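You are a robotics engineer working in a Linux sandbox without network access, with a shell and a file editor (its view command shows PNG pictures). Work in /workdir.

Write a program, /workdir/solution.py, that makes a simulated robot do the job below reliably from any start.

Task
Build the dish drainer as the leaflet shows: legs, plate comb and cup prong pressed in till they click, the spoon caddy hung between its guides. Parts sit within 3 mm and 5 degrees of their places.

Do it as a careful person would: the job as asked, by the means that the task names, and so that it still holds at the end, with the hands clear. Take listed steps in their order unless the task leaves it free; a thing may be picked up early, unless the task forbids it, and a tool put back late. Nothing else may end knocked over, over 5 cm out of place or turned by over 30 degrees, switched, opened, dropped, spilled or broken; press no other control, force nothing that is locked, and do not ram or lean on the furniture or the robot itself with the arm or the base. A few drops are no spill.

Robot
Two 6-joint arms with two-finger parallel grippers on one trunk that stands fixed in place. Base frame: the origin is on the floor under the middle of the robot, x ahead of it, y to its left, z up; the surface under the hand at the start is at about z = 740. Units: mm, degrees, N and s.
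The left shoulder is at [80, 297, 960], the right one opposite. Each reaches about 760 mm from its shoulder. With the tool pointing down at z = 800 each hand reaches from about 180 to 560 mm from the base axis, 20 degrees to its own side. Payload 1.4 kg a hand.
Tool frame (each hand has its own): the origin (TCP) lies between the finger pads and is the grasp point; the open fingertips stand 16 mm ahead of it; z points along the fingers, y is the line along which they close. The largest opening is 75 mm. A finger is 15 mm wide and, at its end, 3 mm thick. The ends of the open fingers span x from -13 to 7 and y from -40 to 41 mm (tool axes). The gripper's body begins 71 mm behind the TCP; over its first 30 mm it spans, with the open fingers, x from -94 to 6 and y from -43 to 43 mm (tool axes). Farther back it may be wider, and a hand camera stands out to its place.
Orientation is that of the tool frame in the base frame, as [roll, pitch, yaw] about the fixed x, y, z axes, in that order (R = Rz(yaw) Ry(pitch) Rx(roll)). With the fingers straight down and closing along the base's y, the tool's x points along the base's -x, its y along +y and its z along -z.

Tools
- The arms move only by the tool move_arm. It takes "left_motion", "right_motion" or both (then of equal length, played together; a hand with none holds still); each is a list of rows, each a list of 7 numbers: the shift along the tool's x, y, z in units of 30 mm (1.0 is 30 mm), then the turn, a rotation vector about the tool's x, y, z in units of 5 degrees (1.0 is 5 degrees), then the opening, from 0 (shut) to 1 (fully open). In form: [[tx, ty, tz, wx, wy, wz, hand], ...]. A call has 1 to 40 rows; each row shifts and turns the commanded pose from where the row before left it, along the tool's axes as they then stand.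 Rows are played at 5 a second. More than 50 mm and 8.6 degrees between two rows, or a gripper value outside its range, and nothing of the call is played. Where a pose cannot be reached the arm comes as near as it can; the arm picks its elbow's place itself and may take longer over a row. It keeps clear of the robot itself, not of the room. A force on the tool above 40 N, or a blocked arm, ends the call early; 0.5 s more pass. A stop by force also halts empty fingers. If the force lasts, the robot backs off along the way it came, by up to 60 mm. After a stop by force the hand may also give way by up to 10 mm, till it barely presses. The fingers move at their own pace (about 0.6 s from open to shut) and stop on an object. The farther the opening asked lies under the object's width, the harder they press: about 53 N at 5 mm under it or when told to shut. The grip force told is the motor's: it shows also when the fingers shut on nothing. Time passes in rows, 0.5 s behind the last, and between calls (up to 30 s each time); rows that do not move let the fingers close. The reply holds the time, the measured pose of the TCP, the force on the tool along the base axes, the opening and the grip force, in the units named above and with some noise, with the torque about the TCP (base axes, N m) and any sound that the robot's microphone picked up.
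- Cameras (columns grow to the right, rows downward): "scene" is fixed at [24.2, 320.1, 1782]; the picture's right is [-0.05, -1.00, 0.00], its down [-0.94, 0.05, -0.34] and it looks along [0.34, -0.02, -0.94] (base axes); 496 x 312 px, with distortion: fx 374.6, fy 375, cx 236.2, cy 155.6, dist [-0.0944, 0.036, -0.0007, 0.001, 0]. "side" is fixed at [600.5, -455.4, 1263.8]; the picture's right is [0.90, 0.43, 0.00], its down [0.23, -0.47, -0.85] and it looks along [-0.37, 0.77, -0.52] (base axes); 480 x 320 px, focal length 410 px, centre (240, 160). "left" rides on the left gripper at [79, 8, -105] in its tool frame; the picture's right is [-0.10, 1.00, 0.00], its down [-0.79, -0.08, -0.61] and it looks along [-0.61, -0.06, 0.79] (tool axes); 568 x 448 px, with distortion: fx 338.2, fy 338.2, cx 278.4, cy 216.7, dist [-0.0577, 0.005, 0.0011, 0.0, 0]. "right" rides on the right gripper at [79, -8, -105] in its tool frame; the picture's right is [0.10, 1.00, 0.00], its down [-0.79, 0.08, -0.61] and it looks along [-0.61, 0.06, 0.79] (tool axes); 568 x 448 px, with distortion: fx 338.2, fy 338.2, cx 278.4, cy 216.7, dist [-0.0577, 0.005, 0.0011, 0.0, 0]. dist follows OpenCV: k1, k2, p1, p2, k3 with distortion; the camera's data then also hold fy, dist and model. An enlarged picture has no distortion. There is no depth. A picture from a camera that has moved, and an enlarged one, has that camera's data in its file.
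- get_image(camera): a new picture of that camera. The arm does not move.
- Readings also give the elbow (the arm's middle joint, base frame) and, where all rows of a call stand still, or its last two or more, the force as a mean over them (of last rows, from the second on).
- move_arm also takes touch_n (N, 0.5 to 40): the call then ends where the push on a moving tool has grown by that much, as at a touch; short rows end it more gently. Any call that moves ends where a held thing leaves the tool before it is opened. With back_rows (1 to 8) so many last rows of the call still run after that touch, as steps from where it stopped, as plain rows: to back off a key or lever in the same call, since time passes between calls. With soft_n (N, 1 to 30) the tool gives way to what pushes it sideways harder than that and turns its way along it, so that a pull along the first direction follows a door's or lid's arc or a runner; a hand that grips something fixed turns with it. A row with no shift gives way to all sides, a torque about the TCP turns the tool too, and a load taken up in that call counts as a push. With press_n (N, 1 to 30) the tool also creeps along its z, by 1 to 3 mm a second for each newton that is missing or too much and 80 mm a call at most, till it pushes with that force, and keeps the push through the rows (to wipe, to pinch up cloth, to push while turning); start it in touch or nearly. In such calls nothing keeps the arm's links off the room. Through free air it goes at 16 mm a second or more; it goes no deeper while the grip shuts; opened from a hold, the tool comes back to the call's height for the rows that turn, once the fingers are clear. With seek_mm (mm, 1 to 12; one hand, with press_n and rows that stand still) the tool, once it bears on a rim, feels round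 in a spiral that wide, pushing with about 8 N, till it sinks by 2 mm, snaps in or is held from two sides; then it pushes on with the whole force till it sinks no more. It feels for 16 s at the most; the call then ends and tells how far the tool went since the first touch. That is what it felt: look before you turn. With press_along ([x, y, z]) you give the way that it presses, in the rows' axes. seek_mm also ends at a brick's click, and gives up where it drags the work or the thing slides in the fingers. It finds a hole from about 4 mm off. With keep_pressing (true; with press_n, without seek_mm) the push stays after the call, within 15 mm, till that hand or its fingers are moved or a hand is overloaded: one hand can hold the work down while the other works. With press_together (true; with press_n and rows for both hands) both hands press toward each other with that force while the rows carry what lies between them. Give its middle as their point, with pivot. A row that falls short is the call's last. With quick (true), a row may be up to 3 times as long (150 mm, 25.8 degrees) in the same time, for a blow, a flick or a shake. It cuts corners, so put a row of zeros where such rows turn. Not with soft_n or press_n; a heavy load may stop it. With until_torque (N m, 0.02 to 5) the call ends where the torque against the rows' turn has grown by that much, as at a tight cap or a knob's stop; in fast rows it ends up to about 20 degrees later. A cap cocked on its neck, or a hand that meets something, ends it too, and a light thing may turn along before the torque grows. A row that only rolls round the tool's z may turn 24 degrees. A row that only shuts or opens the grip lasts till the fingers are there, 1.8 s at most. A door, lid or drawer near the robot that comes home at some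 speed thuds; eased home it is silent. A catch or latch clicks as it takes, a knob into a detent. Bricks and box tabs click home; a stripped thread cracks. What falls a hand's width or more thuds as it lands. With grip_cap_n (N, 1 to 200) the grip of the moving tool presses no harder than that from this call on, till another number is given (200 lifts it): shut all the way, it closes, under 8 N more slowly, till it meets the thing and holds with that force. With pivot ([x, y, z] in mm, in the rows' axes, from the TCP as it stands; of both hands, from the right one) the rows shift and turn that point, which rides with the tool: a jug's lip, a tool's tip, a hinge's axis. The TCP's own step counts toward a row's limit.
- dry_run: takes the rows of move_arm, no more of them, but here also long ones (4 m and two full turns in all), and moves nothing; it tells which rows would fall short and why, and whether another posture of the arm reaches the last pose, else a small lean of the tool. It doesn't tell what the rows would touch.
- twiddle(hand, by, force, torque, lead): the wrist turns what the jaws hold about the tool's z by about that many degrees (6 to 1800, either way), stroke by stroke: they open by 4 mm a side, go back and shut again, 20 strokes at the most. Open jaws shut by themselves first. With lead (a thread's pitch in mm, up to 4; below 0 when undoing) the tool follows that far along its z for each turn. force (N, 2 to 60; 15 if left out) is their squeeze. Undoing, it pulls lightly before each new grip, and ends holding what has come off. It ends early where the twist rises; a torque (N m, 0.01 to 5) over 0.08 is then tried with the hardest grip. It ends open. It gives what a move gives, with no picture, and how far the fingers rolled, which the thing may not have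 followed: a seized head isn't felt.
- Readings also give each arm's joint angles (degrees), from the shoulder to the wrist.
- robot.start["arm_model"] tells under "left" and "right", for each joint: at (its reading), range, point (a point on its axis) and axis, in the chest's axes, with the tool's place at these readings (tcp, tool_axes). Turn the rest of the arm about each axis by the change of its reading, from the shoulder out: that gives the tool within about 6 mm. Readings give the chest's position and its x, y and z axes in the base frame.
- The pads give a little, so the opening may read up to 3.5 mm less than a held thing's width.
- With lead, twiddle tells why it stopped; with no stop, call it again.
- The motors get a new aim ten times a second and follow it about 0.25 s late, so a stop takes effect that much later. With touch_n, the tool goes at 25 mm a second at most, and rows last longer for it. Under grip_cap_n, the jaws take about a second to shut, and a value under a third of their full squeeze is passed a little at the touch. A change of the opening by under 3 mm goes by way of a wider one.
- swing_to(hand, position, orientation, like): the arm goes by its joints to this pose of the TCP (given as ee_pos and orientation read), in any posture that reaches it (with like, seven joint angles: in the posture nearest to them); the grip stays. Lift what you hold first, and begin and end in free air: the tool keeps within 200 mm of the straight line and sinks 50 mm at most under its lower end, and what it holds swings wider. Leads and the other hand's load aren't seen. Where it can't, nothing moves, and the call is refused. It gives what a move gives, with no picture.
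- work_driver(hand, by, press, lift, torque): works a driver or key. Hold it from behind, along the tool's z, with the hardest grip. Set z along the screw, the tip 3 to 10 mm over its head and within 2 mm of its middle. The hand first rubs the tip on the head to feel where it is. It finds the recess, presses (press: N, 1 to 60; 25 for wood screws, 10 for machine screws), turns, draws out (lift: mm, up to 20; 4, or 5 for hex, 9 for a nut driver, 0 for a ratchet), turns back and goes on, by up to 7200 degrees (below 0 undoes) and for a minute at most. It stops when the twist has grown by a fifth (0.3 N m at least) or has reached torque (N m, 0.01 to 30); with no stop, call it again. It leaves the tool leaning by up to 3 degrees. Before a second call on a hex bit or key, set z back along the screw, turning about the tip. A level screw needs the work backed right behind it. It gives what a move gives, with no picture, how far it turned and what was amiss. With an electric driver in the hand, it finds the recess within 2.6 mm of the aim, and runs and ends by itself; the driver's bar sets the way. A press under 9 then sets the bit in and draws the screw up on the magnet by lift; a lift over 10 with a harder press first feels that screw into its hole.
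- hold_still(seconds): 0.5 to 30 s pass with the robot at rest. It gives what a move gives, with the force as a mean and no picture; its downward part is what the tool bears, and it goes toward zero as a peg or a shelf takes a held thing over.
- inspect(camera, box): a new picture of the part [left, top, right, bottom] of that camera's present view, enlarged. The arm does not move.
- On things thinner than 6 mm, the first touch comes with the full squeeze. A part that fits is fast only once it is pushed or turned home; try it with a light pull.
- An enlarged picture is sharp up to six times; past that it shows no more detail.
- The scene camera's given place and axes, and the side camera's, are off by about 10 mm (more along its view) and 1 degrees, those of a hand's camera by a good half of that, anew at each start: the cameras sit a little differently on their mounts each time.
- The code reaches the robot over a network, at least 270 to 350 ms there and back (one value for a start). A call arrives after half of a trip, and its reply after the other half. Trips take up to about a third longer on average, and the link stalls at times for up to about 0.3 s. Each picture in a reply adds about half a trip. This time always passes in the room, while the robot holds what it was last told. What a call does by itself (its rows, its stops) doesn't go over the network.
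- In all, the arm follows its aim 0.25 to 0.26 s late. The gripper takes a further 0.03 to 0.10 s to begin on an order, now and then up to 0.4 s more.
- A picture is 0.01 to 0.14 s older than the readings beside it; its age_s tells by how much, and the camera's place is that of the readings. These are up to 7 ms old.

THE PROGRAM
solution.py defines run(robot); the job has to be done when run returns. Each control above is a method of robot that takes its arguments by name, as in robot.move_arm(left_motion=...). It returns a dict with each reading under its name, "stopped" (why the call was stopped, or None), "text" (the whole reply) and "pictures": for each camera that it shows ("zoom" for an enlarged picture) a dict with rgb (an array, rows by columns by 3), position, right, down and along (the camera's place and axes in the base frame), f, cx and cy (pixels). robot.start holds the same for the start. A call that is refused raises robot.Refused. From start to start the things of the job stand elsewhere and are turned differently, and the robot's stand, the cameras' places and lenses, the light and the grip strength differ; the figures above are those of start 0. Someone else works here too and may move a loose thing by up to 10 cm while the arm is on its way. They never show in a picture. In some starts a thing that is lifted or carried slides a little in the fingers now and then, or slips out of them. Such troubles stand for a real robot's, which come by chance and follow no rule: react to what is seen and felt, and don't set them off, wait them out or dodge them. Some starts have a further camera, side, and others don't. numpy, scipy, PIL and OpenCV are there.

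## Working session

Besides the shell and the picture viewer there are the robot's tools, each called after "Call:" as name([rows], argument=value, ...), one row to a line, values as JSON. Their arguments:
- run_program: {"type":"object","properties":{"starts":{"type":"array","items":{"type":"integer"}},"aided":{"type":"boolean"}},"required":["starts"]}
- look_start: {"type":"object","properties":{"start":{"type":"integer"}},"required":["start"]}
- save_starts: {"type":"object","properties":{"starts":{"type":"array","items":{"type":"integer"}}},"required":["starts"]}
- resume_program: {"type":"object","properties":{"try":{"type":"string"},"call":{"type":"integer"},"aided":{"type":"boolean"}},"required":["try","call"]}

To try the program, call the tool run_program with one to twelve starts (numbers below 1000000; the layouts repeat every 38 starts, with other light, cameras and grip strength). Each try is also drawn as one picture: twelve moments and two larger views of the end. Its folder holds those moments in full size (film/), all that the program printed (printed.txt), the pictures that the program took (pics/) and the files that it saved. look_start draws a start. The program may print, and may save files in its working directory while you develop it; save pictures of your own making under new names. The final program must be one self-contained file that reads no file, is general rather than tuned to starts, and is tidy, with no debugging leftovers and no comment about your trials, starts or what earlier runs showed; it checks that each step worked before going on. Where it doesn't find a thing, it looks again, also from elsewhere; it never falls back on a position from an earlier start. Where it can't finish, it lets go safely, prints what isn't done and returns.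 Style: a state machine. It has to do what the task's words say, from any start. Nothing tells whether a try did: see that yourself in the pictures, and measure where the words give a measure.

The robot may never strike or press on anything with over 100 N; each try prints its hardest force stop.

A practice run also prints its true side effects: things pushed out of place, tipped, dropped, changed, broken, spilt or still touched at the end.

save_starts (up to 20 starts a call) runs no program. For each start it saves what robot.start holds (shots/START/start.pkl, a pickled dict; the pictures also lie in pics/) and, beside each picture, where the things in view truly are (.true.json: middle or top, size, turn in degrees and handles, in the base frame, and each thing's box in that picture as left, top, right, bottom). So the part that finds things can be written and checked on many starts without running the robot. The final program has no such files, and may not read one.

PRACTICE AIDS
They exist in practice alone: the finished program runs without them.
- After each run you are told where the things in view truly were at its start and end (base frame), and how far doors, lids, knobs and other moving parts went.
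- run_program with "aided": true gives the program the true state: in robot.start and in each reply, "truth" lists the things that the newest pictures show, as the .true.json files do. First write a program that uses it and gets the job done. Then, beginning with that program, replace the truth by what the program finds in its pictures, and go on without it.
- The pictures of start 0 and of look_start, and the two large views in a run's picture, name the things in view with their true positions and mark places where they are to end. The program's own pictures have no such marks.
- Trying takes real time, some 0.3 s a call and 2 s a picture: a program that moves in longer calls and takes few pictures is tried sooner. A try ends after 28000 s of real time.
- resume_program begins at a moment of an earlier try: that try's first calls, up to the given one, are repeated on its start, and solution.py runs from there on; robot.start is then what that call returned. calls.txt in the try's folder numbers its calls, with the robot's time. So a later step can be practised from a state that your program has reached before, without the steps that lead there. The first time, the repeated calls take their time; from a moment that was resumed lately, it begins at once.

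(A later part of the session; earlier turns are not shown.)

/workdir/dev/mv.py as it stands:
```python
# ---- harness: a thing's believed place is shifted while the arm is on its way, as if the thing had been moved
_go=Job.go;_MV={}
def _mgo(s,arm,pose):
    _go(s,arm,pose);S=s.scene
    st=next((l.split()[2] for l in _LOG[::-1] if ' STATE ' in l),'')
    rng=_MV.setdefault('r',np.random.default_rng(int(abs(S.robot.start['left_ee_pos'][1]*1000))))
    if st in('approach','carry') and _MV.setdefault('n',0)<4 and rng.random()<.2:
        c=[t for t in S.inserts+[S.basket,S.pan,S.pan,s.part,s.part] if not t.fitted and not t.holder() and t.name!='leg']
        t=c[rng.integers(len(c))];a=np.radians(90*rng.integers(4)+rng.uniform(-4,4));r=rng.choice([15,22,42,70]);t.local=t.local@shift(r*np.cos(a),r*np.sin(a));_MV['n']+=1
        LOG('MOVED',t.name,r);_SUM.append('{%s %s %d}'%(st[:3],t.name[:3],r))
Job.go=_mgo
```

Call:
run_program(starts=[136,137,138,139,140,141,142,143,144,145], aided=true)

```text
start 136: the program ran to its end; ended at 1176 s after 1007 calls; force stops 0; side effects: none; picture: runs/033_start136/film.png
truly, at the start (base frame, mm): drainer drip pan middle [371.0, 229.0, 751.0], turned 168.0 degrees; drainer basket middle [367.0, 569.0, 772.0], turned 157.0 degrees; spoon caddy middle [374.0, -227.0, 782.0], turned -36.0 degrees; drainer leg middle [314.0, -101.0, 784.0], turned 95.0 degrees; drainer leg middle [319.0, -161.0, 784.0], turned 95.0 degrees; drainer leg middle [374.0, -96.0, 784.0], turned 95.0 degrees; drainer leg middle [379.0, -156.0, 784.0], turned 95.0 degrees; plate comb middle [466.0, -123.0, 771.0], turned -85.0 degrees; cup prong middle [483.0, -224.0, 787.0], turned -121.0 degrees; yellow parts tray middle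 [400.0, -174.0, 750.0], turned -85.0 degrees; drainer leaflet middle [681.0, 172.0, 873.0], turned -88.0 degrees
truly, at the end (base frame, mm): drainer drip pan middle [371.0, 230.0, 751.0], turned 168.0 degrees; drainer basket middle [371.0, 230.0, 844.0], turned 168.0 degrees; spoon caddy middle [335.0, 351.0, 835.0], turned 168.0 degrees; drainer leg middle [498.0, 275.0, 787.0], turned 154.0 degrees; drainer leg middle [469.0, 138.0, 787.0], turned 139.0 degrees; drainer leg middle [273.0, 322.0, 787.0], turned 78.0 degrees; drainer leg middle [244.0, 185.0, 787.0], turned 139.0 degrees; plate comb middle [420.0, 220.0, 844.0], turned -12.0 degrees; cup prong middle [297.0, 245.0, 860.0], turned -71.0 degrees
approach: the caddy is not where it was
approach: the caddy is not where it was
carry: the basket is not where it was
The dish drainer is built.
 leg:l{app cad 22}!?cad leg:l(1)*12 leg:l(2)*12 leg:l?cad! leg:l{app bas 22}(1)*12?bas?bas leg:r(2)*12 bas:l(0) com:l(0)*4 pro:r{car pan 22}?bas!?bas(8)(6)*12 cad:r{app pan 22}_?cad?cad cad:r_ cad:l(14)(-0) | wall 1963 cpu 154

start 137: the program ran to its end; ended at 1274 s after 1058 calls; force stops 0; side effects: none; picture: runs/033_start137/film.png
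truly, at the start (base frame, mm): drainer drip pan middle [436.0, 112.0, 751.0], turned -21.0 degrees; drainer basket middle [403.0, 429.0, 772.0], turned 157.0 degrees; spoon caddy middle [411.0, -239.0, 782.0], turned 90.0 degrees; drainer leg middle [375.0, -103.0, 784.0], turned 88.0 degrees; drainer leg middle [372.0, -163.0, 784.0], turned 88.0 degrees; drainer leg middle [435.0, -106.0, 784.0], turned 88.0 degrees; drainer leg middle [432.0, -165.0, 784.0], turned 88.0 degrees; plate comb middle [523.0, -144.0, 771.0], turned -92.0 degrees; cup prong middle [518.0, -264.0, 787.0], turned 88.0 degrees; yellow parts tray middle [451.0, -186.0, 750.0], turned -92.0 degrees; drainer leaflet middle [729.0, 135.0, 873.0], turned -88.0 degrees
truly, at the end (base frame, mm): drainer drip pan middle [436.0, 115.0, 751.0], turned -21.0 degrees; drainer basket middle [436.0, 115.0, 844.0], turned 159.0 degrees; spoon caddy middle [303.0, 299.0, 768.0], turned 12.0 degrees; drainer leg middle [568.0, 139.0, 787.0], turned 114.0 degrees; drainer leg middle [519.0, 8.0, 787.0], turned 69.0 degrees; drainer leg middle [353.0, 221.0, 787.0], turned 99.0 degrees; drainer leg middle [304.0, 90.0, 787.0], turned 99.0 degrees; plate comb middle [483.0, 98.0, 844.0], turned -21.0 degrees; cup prong middle [366.0, 142.0, 860.0], turned 142.0 degrees
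approach: the leg is not where it was
carry: the basket is not where it was
carry: the basket is not where it was
set_down: the caddy is not in the hand as it should be
survey: stopped in row 18 (right hand): the held thing left the tool; the commanded pose is now the measured one
approach: the fingers do not get down to the caddy
approach: the fingers do not get down to the caddy
approach: the fingers do not get down to the caddy
approach: the fingers do not get down to the caddy
approach: the fingers do not get down to the caddy
approach: the caddy is not where it was
approach: the fingers do not get down to the caddy
Not fitted: caddy
 leg:l(1)*12 leg:l{car cad 70}(1)*12?cad?cad leg:r?leg! leg:r(1)*12 leg:r(2)*12 bas:l(2) com:r(0)*4 pro:r(4)*12 cad:r{car pan 22}!?bas{car pan 22}?bas!?bas_!! cad:r_ cad:l! cad:l! cad:l! cad:l! cad:l! cad:l{app cad 22}!?cad cad:l! | wall 2059 cpu 161

start 138: the program ran to its end; ended at 1330 s after 1230 calls; force stops 0; side effects: none; picture: runs/033_start138/film.png
truly, at the start (base frame, mm): drainer drip pan middle [510.0, 93.0, 751.0], turned -1.0 degrees; drainer basket middle [512.0, 410.0, 772.0], turned 114.0 degrees; spoon caddy middle [519.0, -292.0, 782.0], turned 101.0 degrees; drainer leg middle [481.0, -155.0, 784.0], turned 91.0 degrees; drainer leg middle [483.0, -215.0, 784.0], turned 91.0 degrees; drainer leg middle [541.0, -153.0, 784.0], turned 91.0 degrees; drainer leg middle [543.0, -213.0, 784.0], turned 91.0 degrees; plate comb middle [632.0, -186.0, 771.0], turned -89.0 degrees; cup prong middle [635.0, -306.0, 787.0], turned 91.0 degrees; yellow parts tray middle [563.0, -233.0, 750.0], turned -89.0 degrees
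truly, at the end (base frame, mm): drainer drip pan middle [518.0, 93.0, 751.0], turned 0.0 degrees; drainer basket middle [518.0, 93.0, 844.0], turned 0.0 degrees; spoon caddy middle [577.0, -18.0, 835.0], turned 0.0 degrees; drainer leg middle [633.0, 162.0, 787.0], turned 120.0 degrees; drainer leg middle [403.0, 163.0, 787.0], turned 135.0 degrees; drainer leg middle [633.0, 22.0, 787.0], turned 120.0 degrees; drainer leg middle [402.0, 23.0, 787.0], turned 135.0 degrees; plate comb middle [468.0, 93.0, 844.0], turned 0.0 degrees; cup prong middle [593.0, 93.0, 860.0], turned 138.0 degrees
approach: the prong is not where it was
approach: the pan is not where it was
approach: the caddy is not where it was
carry: the comb is not where it was
carry: the leaflet is not where it was
The dish drainer is built.
 leg:l(1)*12 leg:r{app pro 42}!?pro leg:r{app pan 22}?pan!?pan leg:r{app cad 22}?cad!?cad leg:l!?com{car pan 15}(-0)*12 leg:r(2)*8 leg:r(1)*12 bas:l?lea!(2)?lea com:r(0)*4 pro:r_ pro:l(5)*12 cad:r_ cad:r(12)(6)(11)(6)(10)(-1) | wall 2075 cpu 127

start 139: the program ran to its end; ended at 1137 s after 994 calls; force stops 0; side effects: none; picture: runs/033_start139/film.png
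truly, at the start (base frame, mm): drainer drip pan middle [520.0, 324.0, 751.0], turned 74.0 degrees; drainer basket middle [500.0, 632.0, 772.0], turned -7.0 degrees; spoon caddy middle [468.0, -174.0, 782.0], turned -24.0 degrees; drainer leg middle [447.0, -21.0, 784.0], turned 91.0 degrees; drainer leg middle [449.0, -81.0, 784.0], turned 91.0 degrees; drainer leg middle [507.0, -20.0, 784.0], turned 91.0 degrees; drainer leg middle [509.0, -80.0, 784.0], turned 91.0 degrees; plate comb middle [598.0, -54.0, 771.0], turned -89.0 degrees; cup prong middle [600.0, -173.0, 787.0], turned 91.0 degrees; yellow parts tray middle [529.0, -100.0, 750.0], turned -89.0 degrees
truly, at the end (base frame, mm): drainer drip pan middle [522.0, 325.0, 751.0], turned 74.0 degrees; drainer basket middle [523.0, 325.0, 844.0], turned -106.0 degrees; spoon caddy middle [399.0, 298.0, 835.0], turned -106.0 degrees; drainer leg middle [621.0, 416.0, 787.0], turned 149.0 degrees; drainer leg middle [486.0, 455.0, 787.0], turned 149.0 degrees; drainer leg middle [558.0, 195.0, 787.0], turned 104.0 degrees; drainer leg middle [423.0, 233.0, 787.0], turned 134.0 degrees; plate comb middle [536.0, 373.0, 844.0], turned -106.0 degrees; cup prong middle [502.0, 253.0, 860.0], turned 151.0 degrees
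carry: the pan is not where it was
approach: the caddy is not where it was
The dish drainer is built.
 leg:l(1)*12 leg:l(2)*12 leg:l(1)*12 leg:l{car pan 42}?pan!?pan(0)*12 bas:l(1) com:l{car cad 70}(1)*4?cad?cad pro:r_ pro:l(4)*12 cad:r_ cad:l{app cad 70}!?cad cad:l(15)(0) | wall 1874 cpu 120

start 140: the program ran to its end; ended at 926 s after 914 calls; force stops 0; side effects: none; picture: runs/033_start140/film.png
truly, at the start (base frame, mm): drainer drip pan middle [408.0, 247.0, 751.0], turned 74.0 degrees; drainer basket middle [450.0, 616.0, 772.0], turned -42.0 degrees; spoon caddy middle [405.0, -222.0, 782.0], turned -89.0 degrees; drainer leg middle [368.0, -72.0, 784.0], turned 91.0 degrees; drainer leg middle [369.0, -132.0, 784.0], turned 91.0 degrees; drainer leg middle [428.0, -71.0, 784.0], turned 91.0 degrees; drainer leg middle [429.0, -131.0, 784.0], turned 91.0 degrees; plate comb middle [521.0, -85.0, 771.0], turned -72.0 degrees; cup prong middle [509.0, -209.0, 787.0], turned 163.0 degrees; yellow parts tray middle [449.0, -151.0, 750.0], turned -89.0 degrees; drainer leaflet middle [699.0, 219.0, 873.0], turned -89.0 degrees
truly, at the end (base frame, mm): drainer drip pan middle [409.0, 248.0, 751.0], turned 74.0 degrees; drainer basket middle [410.0, 248.0, 844.0], turned -106.0 degrees; spoon caddy middle [286.0, 219.0, 835.0], turned -106.0 degrees; drainer leg middle [508.0, 340.0, 787.0], turned 149.0 degrees; drainer leg middle [445.0, 118.0, 787.0], turned 119.0 degrees; drainer leg middle [373.0, 378.0, 787.0], turned 149.0 degrees; drainer leg middle [311.0, 156.0, 787.0], turned 135.0 degrees; plate comb middle [423.0, 296.0, 844.0], turned 74.0 degrees; cup prong middle [389.0, 175.0, 860.0], turned 179.0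 degrees
The dish drainer is built.
 leg:l(-0)*12 leg:l(0)*12 leg:l(1)*12 leg:r(2)*12 bas:l(0) com:l(1)*4 pro:r(6)*12 cad:r(14)(7)(14)(8)(13)(1) | wall 1626 cpu 94

start 141: the program ran to its end; ended at 1122 s after 1075 calls; force stops 0; side effects: none; picture: runs/033_start141/film.png
truly, at the start (base frame, mm): drainer drip pan middle [538.0, 300.0, 751.0], turned 168.0 degrees; drainer basket middle [548.0, 655.0, 772.0], turned -114.0 degrees; spoon caddy middle [519.0, -202.0, 782.0], turned -71.0 degrees; drainer leg middle [438.0, -71.0, 784.0], turned 109.0 degrees; drainer leg middle [457.0, -128.0, 784.0], turned 109.0 degrees; drainer leg middle [495.0, -52.0, 784.0], turned 109.0 degrees; drainer leg middle [514.0, -109.0, 784.0], turned 109.0 degrees; plate comb middle [603.0, -68.0, 771.0], turned -72.0 degrees; cup prong middle [630.0, -170.0, 787.0], turned 109.0 degrees; yellow parts tray middle [540.0, -121.0, 750.0], turned -71.0 degrees
truly, at the end (base frame, mm): drainer drip pan middle [545.0, 301.0, 751.0], turned 169.0 degrees; drainer basket middle [545.0, 301.0, 844.0], turned 169.0 degrees; spoon caddy middle [509.0, 421.0, 835.0], turned 169.0 degrees; drainer leg middle [671.0, 347.0, 787.0], turned 137.0 degrees; drainer leg middle [644.0, 210.0, 787.0], turned 155.0 degrees; drainer leg middle [445.0, 392.0, 787.0], turned 168.0 degrees; drainer leg middle [418.0, 254.0, 787.0], turned 139.0 degrees; plate comb middle [594.0, 291.0, 844.0], turned -12.0 degrees; cup prong middle [471.0, 316.0, 860.0], turned -141.0 degrees
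carry: the pan is not where it was
carry: the pan is not where it was
approach: the basket is not where it was
approach: the comb is not where it was
The dish drainer is built.
 leg:l{app pan 22}?pan!?pan(1)*8 leg:l{car pan 15}!?pan(1)*8 leg:l(1)*8 leg:l(1)*12 bas:l{app bas 70}!?bas bas:l(-0) com:r{app com 22}!?com com:r_ com:l(-0)*4 pro:r_ pro:l(6)*12 cad:r_ cad:l(15)(1) | wall 1832 cpu 119

start 142: the program ran to its end; ended at 1158 s after 1021 calls; force stops 0; side effects: none; picture: runs/033_start142/film.png
truly, at the start (base frame, mm): drainer drip pan middle [412.0, 170.0, 751.0], turned 78.0 degrees; drainer basket middle [632.0, 499.0, 772.0], turned -77.0 degrees; spoon caddy middle [460.0, -258.0, 782.0], turned -83.0 degrees; drainer leg middle [407.0, -114.0, 784.0], turned 97.0 degrees; drainer leg middle [415.0, -173.0, 784.0], turned 97.0 degrees; drainer leg middle [467.0, -106.0, 784.0], turned 97.0 degrees; drainer leg middle [475.0, -166.0, 784.0], turned 97.0 degrees; plate comb middle [561.0, -130.0, 771.0], turned -83.0 degrees; cup prong middle [576.0, -249.0, 787.0], turned 97.0 degrees; yellow parts tray middle [497.0, -183.0, 750.0], turned -83.0 degrees
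truly, at the end (base frame, mm): drainer drip pan middle [413.0, 170.0, 751.0], turned 78.0 degrees; drainer basket middle [414.0, 171.0, 844.0], turned -102.0 degrees; spoon caddy middle [292.0, 136.0, 835.0], turned -102.0 degrees; drainer leg middle [506.0, 268.0, 787.0], turned 138.0 degrees; drainer leg middle [457.0, 43.0, 787.0], turned 108.0 degrees; drainer leg middle [369.0, 297.0, 787.0], turned 107.0 degrees; drainer leg middle [320.0, 73.0, 787.0], turned 138.0 degrees; plate comb middle [424.0, 219.0, 844.0], turned 78.0 degrees; cup prong middle [398.0, 97.0, 860.0], turned 146.0 degrees
approach: the basket is not where it was
approach: the caddy is not where it was
carry: the basket is not where it was
The dish drainer is built.
 leg:l(0)*12 leg:l(14)(13)(1)*12 leg:r{app bas 70}(2)*8?bas?bas leg:r(2)*12 bas:l{app bas 15}?bas!?bas bas:l(2) com:r_ com:l(-0)*4 pro:r{app cad 70}?cad!?cad pro:r(5)*12 cad:r{app pan 42}!?bas(14)(1) | wall 1923 cpu 112

start 143: the program ran to its end; ended at 1294 s after 1150 calls; force stops 0; side effects: none; picture: runs/033_start143/film.png
truly, at the start (base frame, mm): drainer drip pan middle [459.0, 144.0, 751.0], turned 167.0 degrees; drainer basket middle [491.0, 529.0, 772.0], turned 40.0 degrees; spoon caddy middle [473.0, -225.0, 782.0], turned -90.0 degrees; drainer leg middle [438.0, -76.0, 784.0], turned 90.0 degrees; drainer leg middle [438.0, -136.0, 784.0], turned 90.0 degrees; drainer leg middle [498.0, -75.0, 784.0], turned 90.0 degrees; drainer leg middle [498.0, -135.0, 784.0], turned 90.0 degrees; plate comb middle [591.0, -95.0, 771.0], turned 71.0 degrees; cup prong middle [576.0, -235.0, 787.0], turned 35.0 degrees; yellow parts tray middle [518.0, -155.0, 750.0], turned -90.0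 degrees
truly, at the end (base frame, mm): drainer drip pan middle [465.0, 156.0, 751.0], turned 169.0 degrees; drainer basket middle [465.0, 157.0, 844.0], turned -11.0 degrees; spoon caddy middle [471.0, -192.0, 772.0], turned 122.0 degrees; drainer leg middle [591.0, 203.0, 787.0], turned 124.0 degrees; drainer leg middle [564.0, 65.0, 787.0], turned 109.0 degrees; plate comb middle [416.0, 166.0, 844.0], turned 169.0 degrees; cup prong middle [538.0, 142.0, 860.0], turned 115.0 degrees
approach: the caddy is not where it was
approach: the prong is not where it was
release: the caddy did not stay where it was put
approach: the fingers do not get down to the caddy
approach: the fingers do not get down to the caddy
approach: the fingers do not get down to the caddy
approach: the fingers do not get down to the caddy
approach: the fingers do not get down to the caddy
approach: the fingers do not get down to the caddy
approach: the fingers do not get down to the caddy
approach: the fingers do not get down to the caddy
approach: the fingers do not get down to the caddy
Not fitted: caddy
 leg:l(0)*12 leg:l{app cad 15}!?cad leg:l{app pro 15}!?pro leg:r{car cad 70}(3)*12?cad?cad leg:l{car pro 70}(1)*12?pro?pro leg:r(2)*8 bas:l(-1) com:r(1)*4 pro:r(6)*8 cad:r(15)(-3)!?cad cad:r_ cad:r! cad:r! cad:r! cad:r! cad:r! cad:r! cad:r! cad:r! cad:r! | wall 1984 cpu 151

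start 144: the program ran to its end; ended at 1484 s after 1367 calls; force stops 0; side effects: none; picture: runs/033_start144/film.png
truly, at the start (base frame, mm): drainer drip pan middle [426.0, 273.0, 751.0], turned -16.0 degrees; drainer basket middle [553.0, 616.0, 772.0], turned 75.0 degrees; spoon caddy middle [388.0, -211.0, 782.0], turned -170.0 degrees; drainer leg middle [360.0, -68.0, 784.0], turned 90.0 degrees; drainer leg middle [361.0, -128.0, 784.0], turned 90.0 degrees; drainer leg middle [420.0, -67.0, 784.0], turned 90.0 degrees; drainer leg middle [421.0, -127.0, 784.0], turned 90.0 degrees; plate comb middle [509.0, -89.0, 771.0], turned 79.0 degrees; cup prong middle [511.0, -222.0, 787.0], turned 90.0 degrees; yellow parts tray middle [441.0, -147.0, 750.0], turned -90.0 degrees; drainer leaflet middle [731.0, 123.0, 873.0], turned -93.0 degrees
truly, at the end (base frame, mm): drainer drip pan middle [438.0, 298.0, 751.0], turned -13.0 degrees; drainer basket middle [438.0, 299.0, 844.0], turned -13.0 degrees; spoon caddy middle [393.0, 137.0, 768.0], turned 129.0 degrees; drainer leg middle [565.0, 342.0, 787.0], turned 152.0 degrees; drainer leg middle [535.0, 205.0, 787.0], turned 107.0 degrees; drainer leg middle [341.0, 392.0, 787.0], turned -178.0 degrees; drainer leg middle [310.0, 255.0, 787.0], turned 137.0 degrees; plate comb middle [389.0, 310.0, 844.0], turned 167.0 degrees; cup prong middle [511.0, 283.0, 860.0], turned -162.0 degrees
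approach: the caddy is not where it was
carry: the prong is not where it was
approach: the caddy is not where it was
release: the caddy did not stay where it was put
release: the caddy did not stay where it was put
approach: the fingers do not get down to the caddy
approach: the fingers do not get down to the caddy
approach: the fingers do not get down to the caddy
approach: the fingers do not get down to the caddy
approach: the fingers do not get down to the caddy
approach: the fingers do not get down to the caddy
Not fitted: caddy
 leg:l(1)*12 leg:l(3)*12 leg:l{app cad 22}!?cad leg:l(1)*12 leg:r{app pan 22}{car pro 42}?pro!?pan?pro{car bas 70}(2)*8?bas?bas bas:l(8) com:l(0)*4 pro:r_ pro:l(5)*15 cad:l!?cad cad:r(14)(6)(15)(5)(14)(-3)!?cad cad:r_ cad:l(14)(-3)!?cad cad:l! cad:l! cad:l! cad:l! cad:l! cad:l! | wall 2368 cpu 172

start 145: the program ran to its end; ended at 1394 s after 1293 calls; force stops 0; side effects: none; picture: runs/033_start145/film.png
truly, at the start (base frame, mm): drainer drip pan middle [530.0, 116.0, 751.0], turned -9.0 degrees; drainer basket middle [564.0, 521.0, 772.0], turned 52.0 degrees; spoon caddy middle [500.0, -236.0, 782.0], turned -163.0 degrees; drainer leg middle [469.0, -85.0, 784.0], turned 84.0 degrees; drainer leg middle [462.0, -144.0, 784.0], turned 84.0 degrees; drainer leg middle [528.0, -91.0, 784.0], turned 84.0 degrees; drainer leg middle [522.0, -151.0, 784.0], turned 84.0 degrees; plate comb middle [614.0, -136.0, 771.0], turned -96.0 degrees; cup prong middle [600.0, -255.0, 787.0], turned 84.0 degrees; yellow parts tray middle [539.0, -173.0, 750.0], turned -96.0 degrees
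truly, at the end (base frame, mm): drainer drip pan middle [547.0, 116.0, 751.0], turned -8.0 degrees; drainer basket middle [547.0, 116.0, 844.0], turned -8.0 degrees; spoon caddy middle [593.0, -2.0, 835.0], turned -8.0 degrees; drainer leg middle [670.0, 170.0, 787.0], turned 98.0 degrees; drainer leg middle [651.0, 31.0, 787.0], turned 112.0 degrees; drainer leg middle [442.0, 201.0, 787.0], turned 98.0 degrees; drainer leg middle [424.0, 62.0, 787.0], turned 113.0 degrees; plate comb middle [498.0, 123.0, 844.0], turned -8.0 degrees; cup prong middle [622.0, 106.0, 860.0], turned 150.0 degrees
approach: the pan is not where it was
carry: the leaflet is not where it was
carry: the leaflet is not where it was
carry: the leaflet is not where it was
approach: the prong is not where it was
approach: the basket is not where it was
The dish drainer is built.
 leg:l{app pan 70}?pan!?pan leg:l(0)*12 leg:l(1)*8 leg:l(1)*12 leg:r(1)*12 bas:l?lea!?lea!?lea!_ bas:l{car com 15}(0)?com?com com:r(-0)*4 pro:r_ pro:l{app pro 42}!?pro pro:l(5)*12 cad:r{app pan 70}?bas!?bas cad:r_ cad:r(15)(6)(15)(7)(14)(7)(13)(1) | wall 2280 cpu 142
```

```bash
cd /workdir; cd runs/033_start143; awk '/PLAN caddy/{p=1} /STATE recover caddy/{if(p)exit} p' log.txt | grep -v 'GONE\|tray\|pan \|comb\|prong' | cut -c1-130
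```

```text
[504] PLAN caddy right 2.14 lean 30.0 [ 0. -4. 65.] w 55 True [489.2   8.6 797. ]
[504] STATE approach caddy t=849
[506]    see right caddy ok 0.71/134 0.73/133 [-0.5  0.2  0.3 -0.1 -0.1 -0.1] T [ -3.5 -12.3   0.2]
[511]    see right caddy ok 0.64/176 0.65/176 [-0.6 -0.5  0.2 -0.1 -0.1 -0.2] T [ -3.5 -13.2   0.3]
[513]    see right caddy ok 0.57/167 0.58/166 [-0.1  0.2 -0.   0.  -0.  -0. ] T [ -3.7 -13.    0.3]
[514]       nudge [ 0.1 -0.2 -3.5 -0.   0.  -0. ] went [-0.5  0.1 -3.5] F [-1.2  0.2  1.5]
[515]       nudge [ 0.4 -0.2 -3.5 -0.   0.  -0. ] went [ 1.1  0.6 -3.3] F [-0.3  0.1  0.2]
[516]       nudge [-0.2 -0.5 -3.4 -0.   0.  -0. ] went [-1.1 -0.8 -3.7] F [ 0.5 -0.2  1. ]
[517]       nudge [ 0.4 -0.1 -1.2 -0.   0.  -0. ] went [ 0.1 -0.7 -1.5] F [-0.5  0.6 -0.1]
[517]   lower True 1.2 miss [ 0.7  0.5 -0.5] max 0.8 rot [ 0.  -0.1  0.1] F [-0.5  0.6 -0.1] h 
[517] STATE grip caddy t=870
[518]   width 55.2 [-0.4  0.2  1.4]
[520]    see right caddy* ok 0.48/144 0.49/144 0.50/144 [ 0.6  2.7 -0.2 -0.1  0.4  0. ] T [ -0.1 -11.    1.5]
[520] STATE carry caddy t=876
[520] PLAN caddy right 1.09 lean 30.05 [-0.4 -7.5 65.6] w 55 True [489.7   9.1 797.1]
[522]    see right caddy* ok 0.49/144 0.42/143 0.41/145 [-0.1  0.1 -0.  -0.   0.1  0.1] T [-4.  -8.7  0. ]
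[522]    see right basket ok 0.60/595 0.61/595 [-0.4  0.4  0.1 -0.  -0.1  0.1] T [ -6.9 -11.5   0.4]
[525] STATE seat caddy t=881
[527]    see right caddy* ok 0.46/143 0.40/145 0.53/133 [  1.  -14.9  -6.8 -17.8  -0.6  -0.4] T [ -4.2 -12.6  -8.3]
[527]    see right basket ok 0.51/529 0.51/527 [-0.1  0.1  0.2 -0.  -0.   0. ] T [ -6.9 -11.3   0.5]
[529]    see right caddy* ok 0.48/131 0.42/121 0.43/145 [-0.1  0.1  0.   0.   0.  -0. ] T [-3.9 -9.9 -9.1]
[529]    see right basket ok 0.59/432 0.59/431 [ 0.9  0.3  0.4  0.  -0.1 -0.1] T [ -6.8 -11.3   0.5]
[530]       nudge [ 2.4  3.3  0.   0.2 -0.1 -0.1] went [ 2.2 -0.   2.4] F [ 1.1  0.  -0.6]
[531]       nudge [ 1.2  3.3  0.   0.1 -0.1  0. ] went [0.9 2.6 2.6] F [-2.4 -0.8 -0.9]
[532]       nudge [ 0.7  1.9 -3.5  0.  -0.   0.1] went [-0.2  0.5  0.3] F [-2.1 -1.  -0.9]
[533]       nudge [ 0.8  1.7 -3.5 -0.  -0.1  0.1] went [ 0.7 -0.4 -3.5] F [-1.7 -1.3  0.2]
[534]       nudge [ 0.5  1.9  0.   0.1 -0.1  0.2] went [ 0.3  0.3 -0.5] F [-3.5 -2.6 -0.1]
[535]       nudge [ 0.3  1.7 -2.9  0.1 -0.1  0.2] went [ 0.5  0.4 -4.2] F [-4.9 -3.  -0.5]
[536]       nudge [ 0.   1.5  0.   0.1 -0.2  0.1] went [ 0.1  0.3 -0.1] F [-2.8 -2.6 -1.1]
[537]       nudge [-0.   1.4  0.   0.1 -0.2  0.1] went [-0.1  0.3 -0.4] F [-2.3 -2.6 -1. ]
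[538]       nudge [ 0.   1.2  0.   0.1 -0.1  0.1] went [ 1.1  1.1 -1.7] F [-1.5 -3.  -0.8]
[538]   lower True 1.5 miss [-1.1  1.2  1.5] max 1.65 rot [ 0.4 -0.5  0.2] F [-1.5 -3.  -0.8] h 24.61
[539]    see right caddy* ok 0.71/101 0.66/113 [-0.1 -0.  -0.  -0.   0.   0. ] T [-4.2 -9.8 -9.6]
[539]    see right basket ok 0.55/153 0.58/152 [-0.2  1.3  0.6  0.1 -0.1  0.2] T [ -7.8 -14.    0.4]
[540]       nudge [ 0.2  3.4  0.   0.1 -0.2  0.1] went [2.4 6.7 2.8] F [-1.  -0.8  0.5]
[541]       nudge [-1.2 -0.3 -3.5 -0.   0.2 -0.1] went [ 0.2  0.4 -0.8] F [-3.9 -2.8  0.6]
[542]       nudge [-1.3 -0.5 -3.5 -0.   0.2 -0. ] went [-0.1 -0.1 -0.9] F [ 0.7 -1.3  0. ]
[543]       nudge [-1.2 -0.5 -3.4 -0.   0.2 -0. ] went [-0.4  0.2 -3.5] F [2.3 0.  0.6]
[544]       nudge [-1.  -0.6 -1.3 -0.1  0.2  0. ] went [-0.4 -0.2 -1.2] F [ 0.3 -0.2  0. ]
[544]   lower True 1.6 miss [-1.4 -0.9 -0.9] max 1.72 rot [-0.3  0.7  0.2] F [ 0.3 -0.2  0. ] h 20.64
[545]       nudge [ 0.   0.  -3.5  0.   0.   0. ] went [-0.1  0.2 -2.4] F [ 0.5 -1.   0.3]
[546]       nudge [ 0.   0.  -2.4  0.   0.   0. ] went [-0.1  0.  -1. ] F [0.3 0.  0.8]
[547]       nudge [ 0.   0.  -1.8  0.   0.   0. ] went [-0.2 -0.1 -1.2] F [0.1 0.1 1.2]
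[548]       nudge [ 0.  0. -1.  0.  0.  0.] went [-0.1  0.2 -0.7] F [ 0.3 -2.1  0.6]
[549]       nudge [ 0.   0.  -0.6  0.   0.   0. ] went [-0.1  0.  -0.5] F [ 0.  -0.7  0.7]
[549]   lower True None miss [-1.  -2.7 -0.6] max 2.96 rot [2.1 0.3 0.2] F [ 0.  -0.7  0.7] h 14.87
[550]    see right caddy* ok 0.70/99 0.62/99 [0. 0. 0. 0. 0. 0.] T [ -4.  -10.3  -9.9]
[550]    see right basket ok 0.34/149 0.46/138 [ 0.1  7.6 -0.  -0.  -0.1  1.3] T [ -6.9 -13.9   0.3]
[551]       nudge [ 0.9 -0.2 -3.5  0.5  0.1  0.6] went [ -3.6   1.4 -10.2] F [-1.2 -1.2 -0.7]
[552]       nudge [ 2.9 -0.9  1.8  0.5 -0.2  0.2] went [0.3 0.6 0.3] F [ 0.3 -0.6  0.9]
[553]       nudge [ 2.7 -1.2  1.7  0.5 -0.1  0.1] went [ 0.9 -1.5  0.6] F [-1.8 -1.7  0.5]
[554]       nudge [ 2.2 -0.4  1.3  0.3 -0.2 -0.1] went [ 2.4 -0.9  0.8] F [-4.4 -2.8  0.4]
[555]       nudge [ 0.9  0.1  0.8  0.2 -0.2 -0. ] went [1.2 2.5 1.2] F [-0.1 -1.6  0.5]
[556]       nudge [ 0.2 -1.3  0.1  0.2 -0.  -0.1] went [ 1.2 -1.2 -0.4] F [0.2 0.2 0. ]
[557]       nudge [-0.5 -0.6  0.3  0.2 -0.  -0. ] went [ 0.1 -0.2 -0.2] F [ 1.3 -1.3  0.5]
[558]       nudge [-0.5 -0.5  0.4  0.2 -0.  -0. ] went [ 0.6 -0.8 -1.8] F [ 0.  -0.1 -0.1]
[559]       nudge [-0.9 -0.   1.5  0.1  0.   0. ] went [-1.   1.5  0.2] F [4.1 1.2 0.3]
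[560]       nudge [-0.3 -0.8  1.4  0.1  0.  -0.1] went [ 0.7 -1.4  0.3] F [ 1.2  0.4 -0.1]
[560]   lower True 0.6 miss [-1.3 -0.1  2. ] max 1.31 rot [-0.  -0.1 -0.1] F [ 1.2  0.4 -0.1] h 5.54
[561]       nudge [ 0.   0.  -3.5  0.   0.   0. ] went [-0.4  0.3 -0.5] F [ 1.1 -0.4 -0.2]
[562]       nudge [ 0.   0.  -3.5  0.   0.   0. ] went [-0.2  0.3 -1.6] F [0.3 0.  0.4]
[563]       nudge [ 0.   0.  -3.5  0.   0.   0. ] went [ 0.4 -0.8 -1. ] F [0.4 0.9 0.5]
[564]       nudge [ 0.   0.  -3.5  0.   0.   0. ] went [-0.5  0.9 -0.7] F [-0.2  0.1  0.7]
[565]       nudge [ 0.   0.  -3.3  0.   0.   0. ] went [ 0.  -0.  -1.6] F [-0.2 -0.7  0.1]
[566]       nudge [ 0.   0.  -2.4  0.   0.   0. ] went [ 0.7 -0.6 -1.4] F [-1.2 -0.9  1.1]
[567]       nudge [ 0.   0.  -1.5  0.   0.   0. ] went [ 0.5  0.2 -2.1] F [ 1.9 -0.5  0.7]
[567]   lower True None miss [-0.5  6.3 -0.4] max 6.29 rot [-0.4  0.5 -0. ] F [ 1.9 -0.5  0.7] h -3.43
[568]    see right caddy* ok 0.45/119 0.41/129 0.43/135 [0. 0. 0. 0. 0. 0.] T [ -3.5 -10.2 -10.1]
[568]    see right basket ok 0.52/310 0.55/307 [ 0.3  0.7 -0.1 -0.1  0.1  0.2] T [ -6.4 -13.2   0.4]
[568] STATE release caddy t=941
[568]   height -3.96
[569]   push 1 miss [3.1 2.2 3.5] F [-0.5 -0.6 -0.3] 
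[570]   width 67.0 [-0.5 -0.2  0.3]
[572]    see right basket ok 0.63/767 0.64/762 [-1.2  2.1  0.9  0.2  0.   0.4] T [ -6.6 -12.2   0.4]
[572]    see right caddy NO 0.16/117 0.18/116 [0. 0. 0. 0. 0. 0.] T [-4.5 91.1 51.3]
[572] SETBACK the caddy did not stay where it was put
```

```bash
cd /workdir; wc -l src/*.py; ls runs | tail -30
```

```text
   146 src/a_geometry.py
   112 src/b_shapes.py
   201 src/c_vision.py
   185 src/d_parts.py
   135 src/e_belief.py
   191 src/f_arm.py
   166 src/g_scene.py
   162 src/h_find.py
   240 src/i_plan.py
   456 src/j_job.py
  1994 total
029_start204
029_start205
029_start206
029_start207
029_start208
029_start209
029_start210
029_start211
030_start200
030_start201
030_start208
031_start200
032_start124
032_start125
032_start126
032_start127
032_start128
032_start129
032_start130
032_start200
033_start136
033_start137
033_start138
033_start139
033_start140
033_start141
033_start142
033_start143
033_start144
033_start145
```

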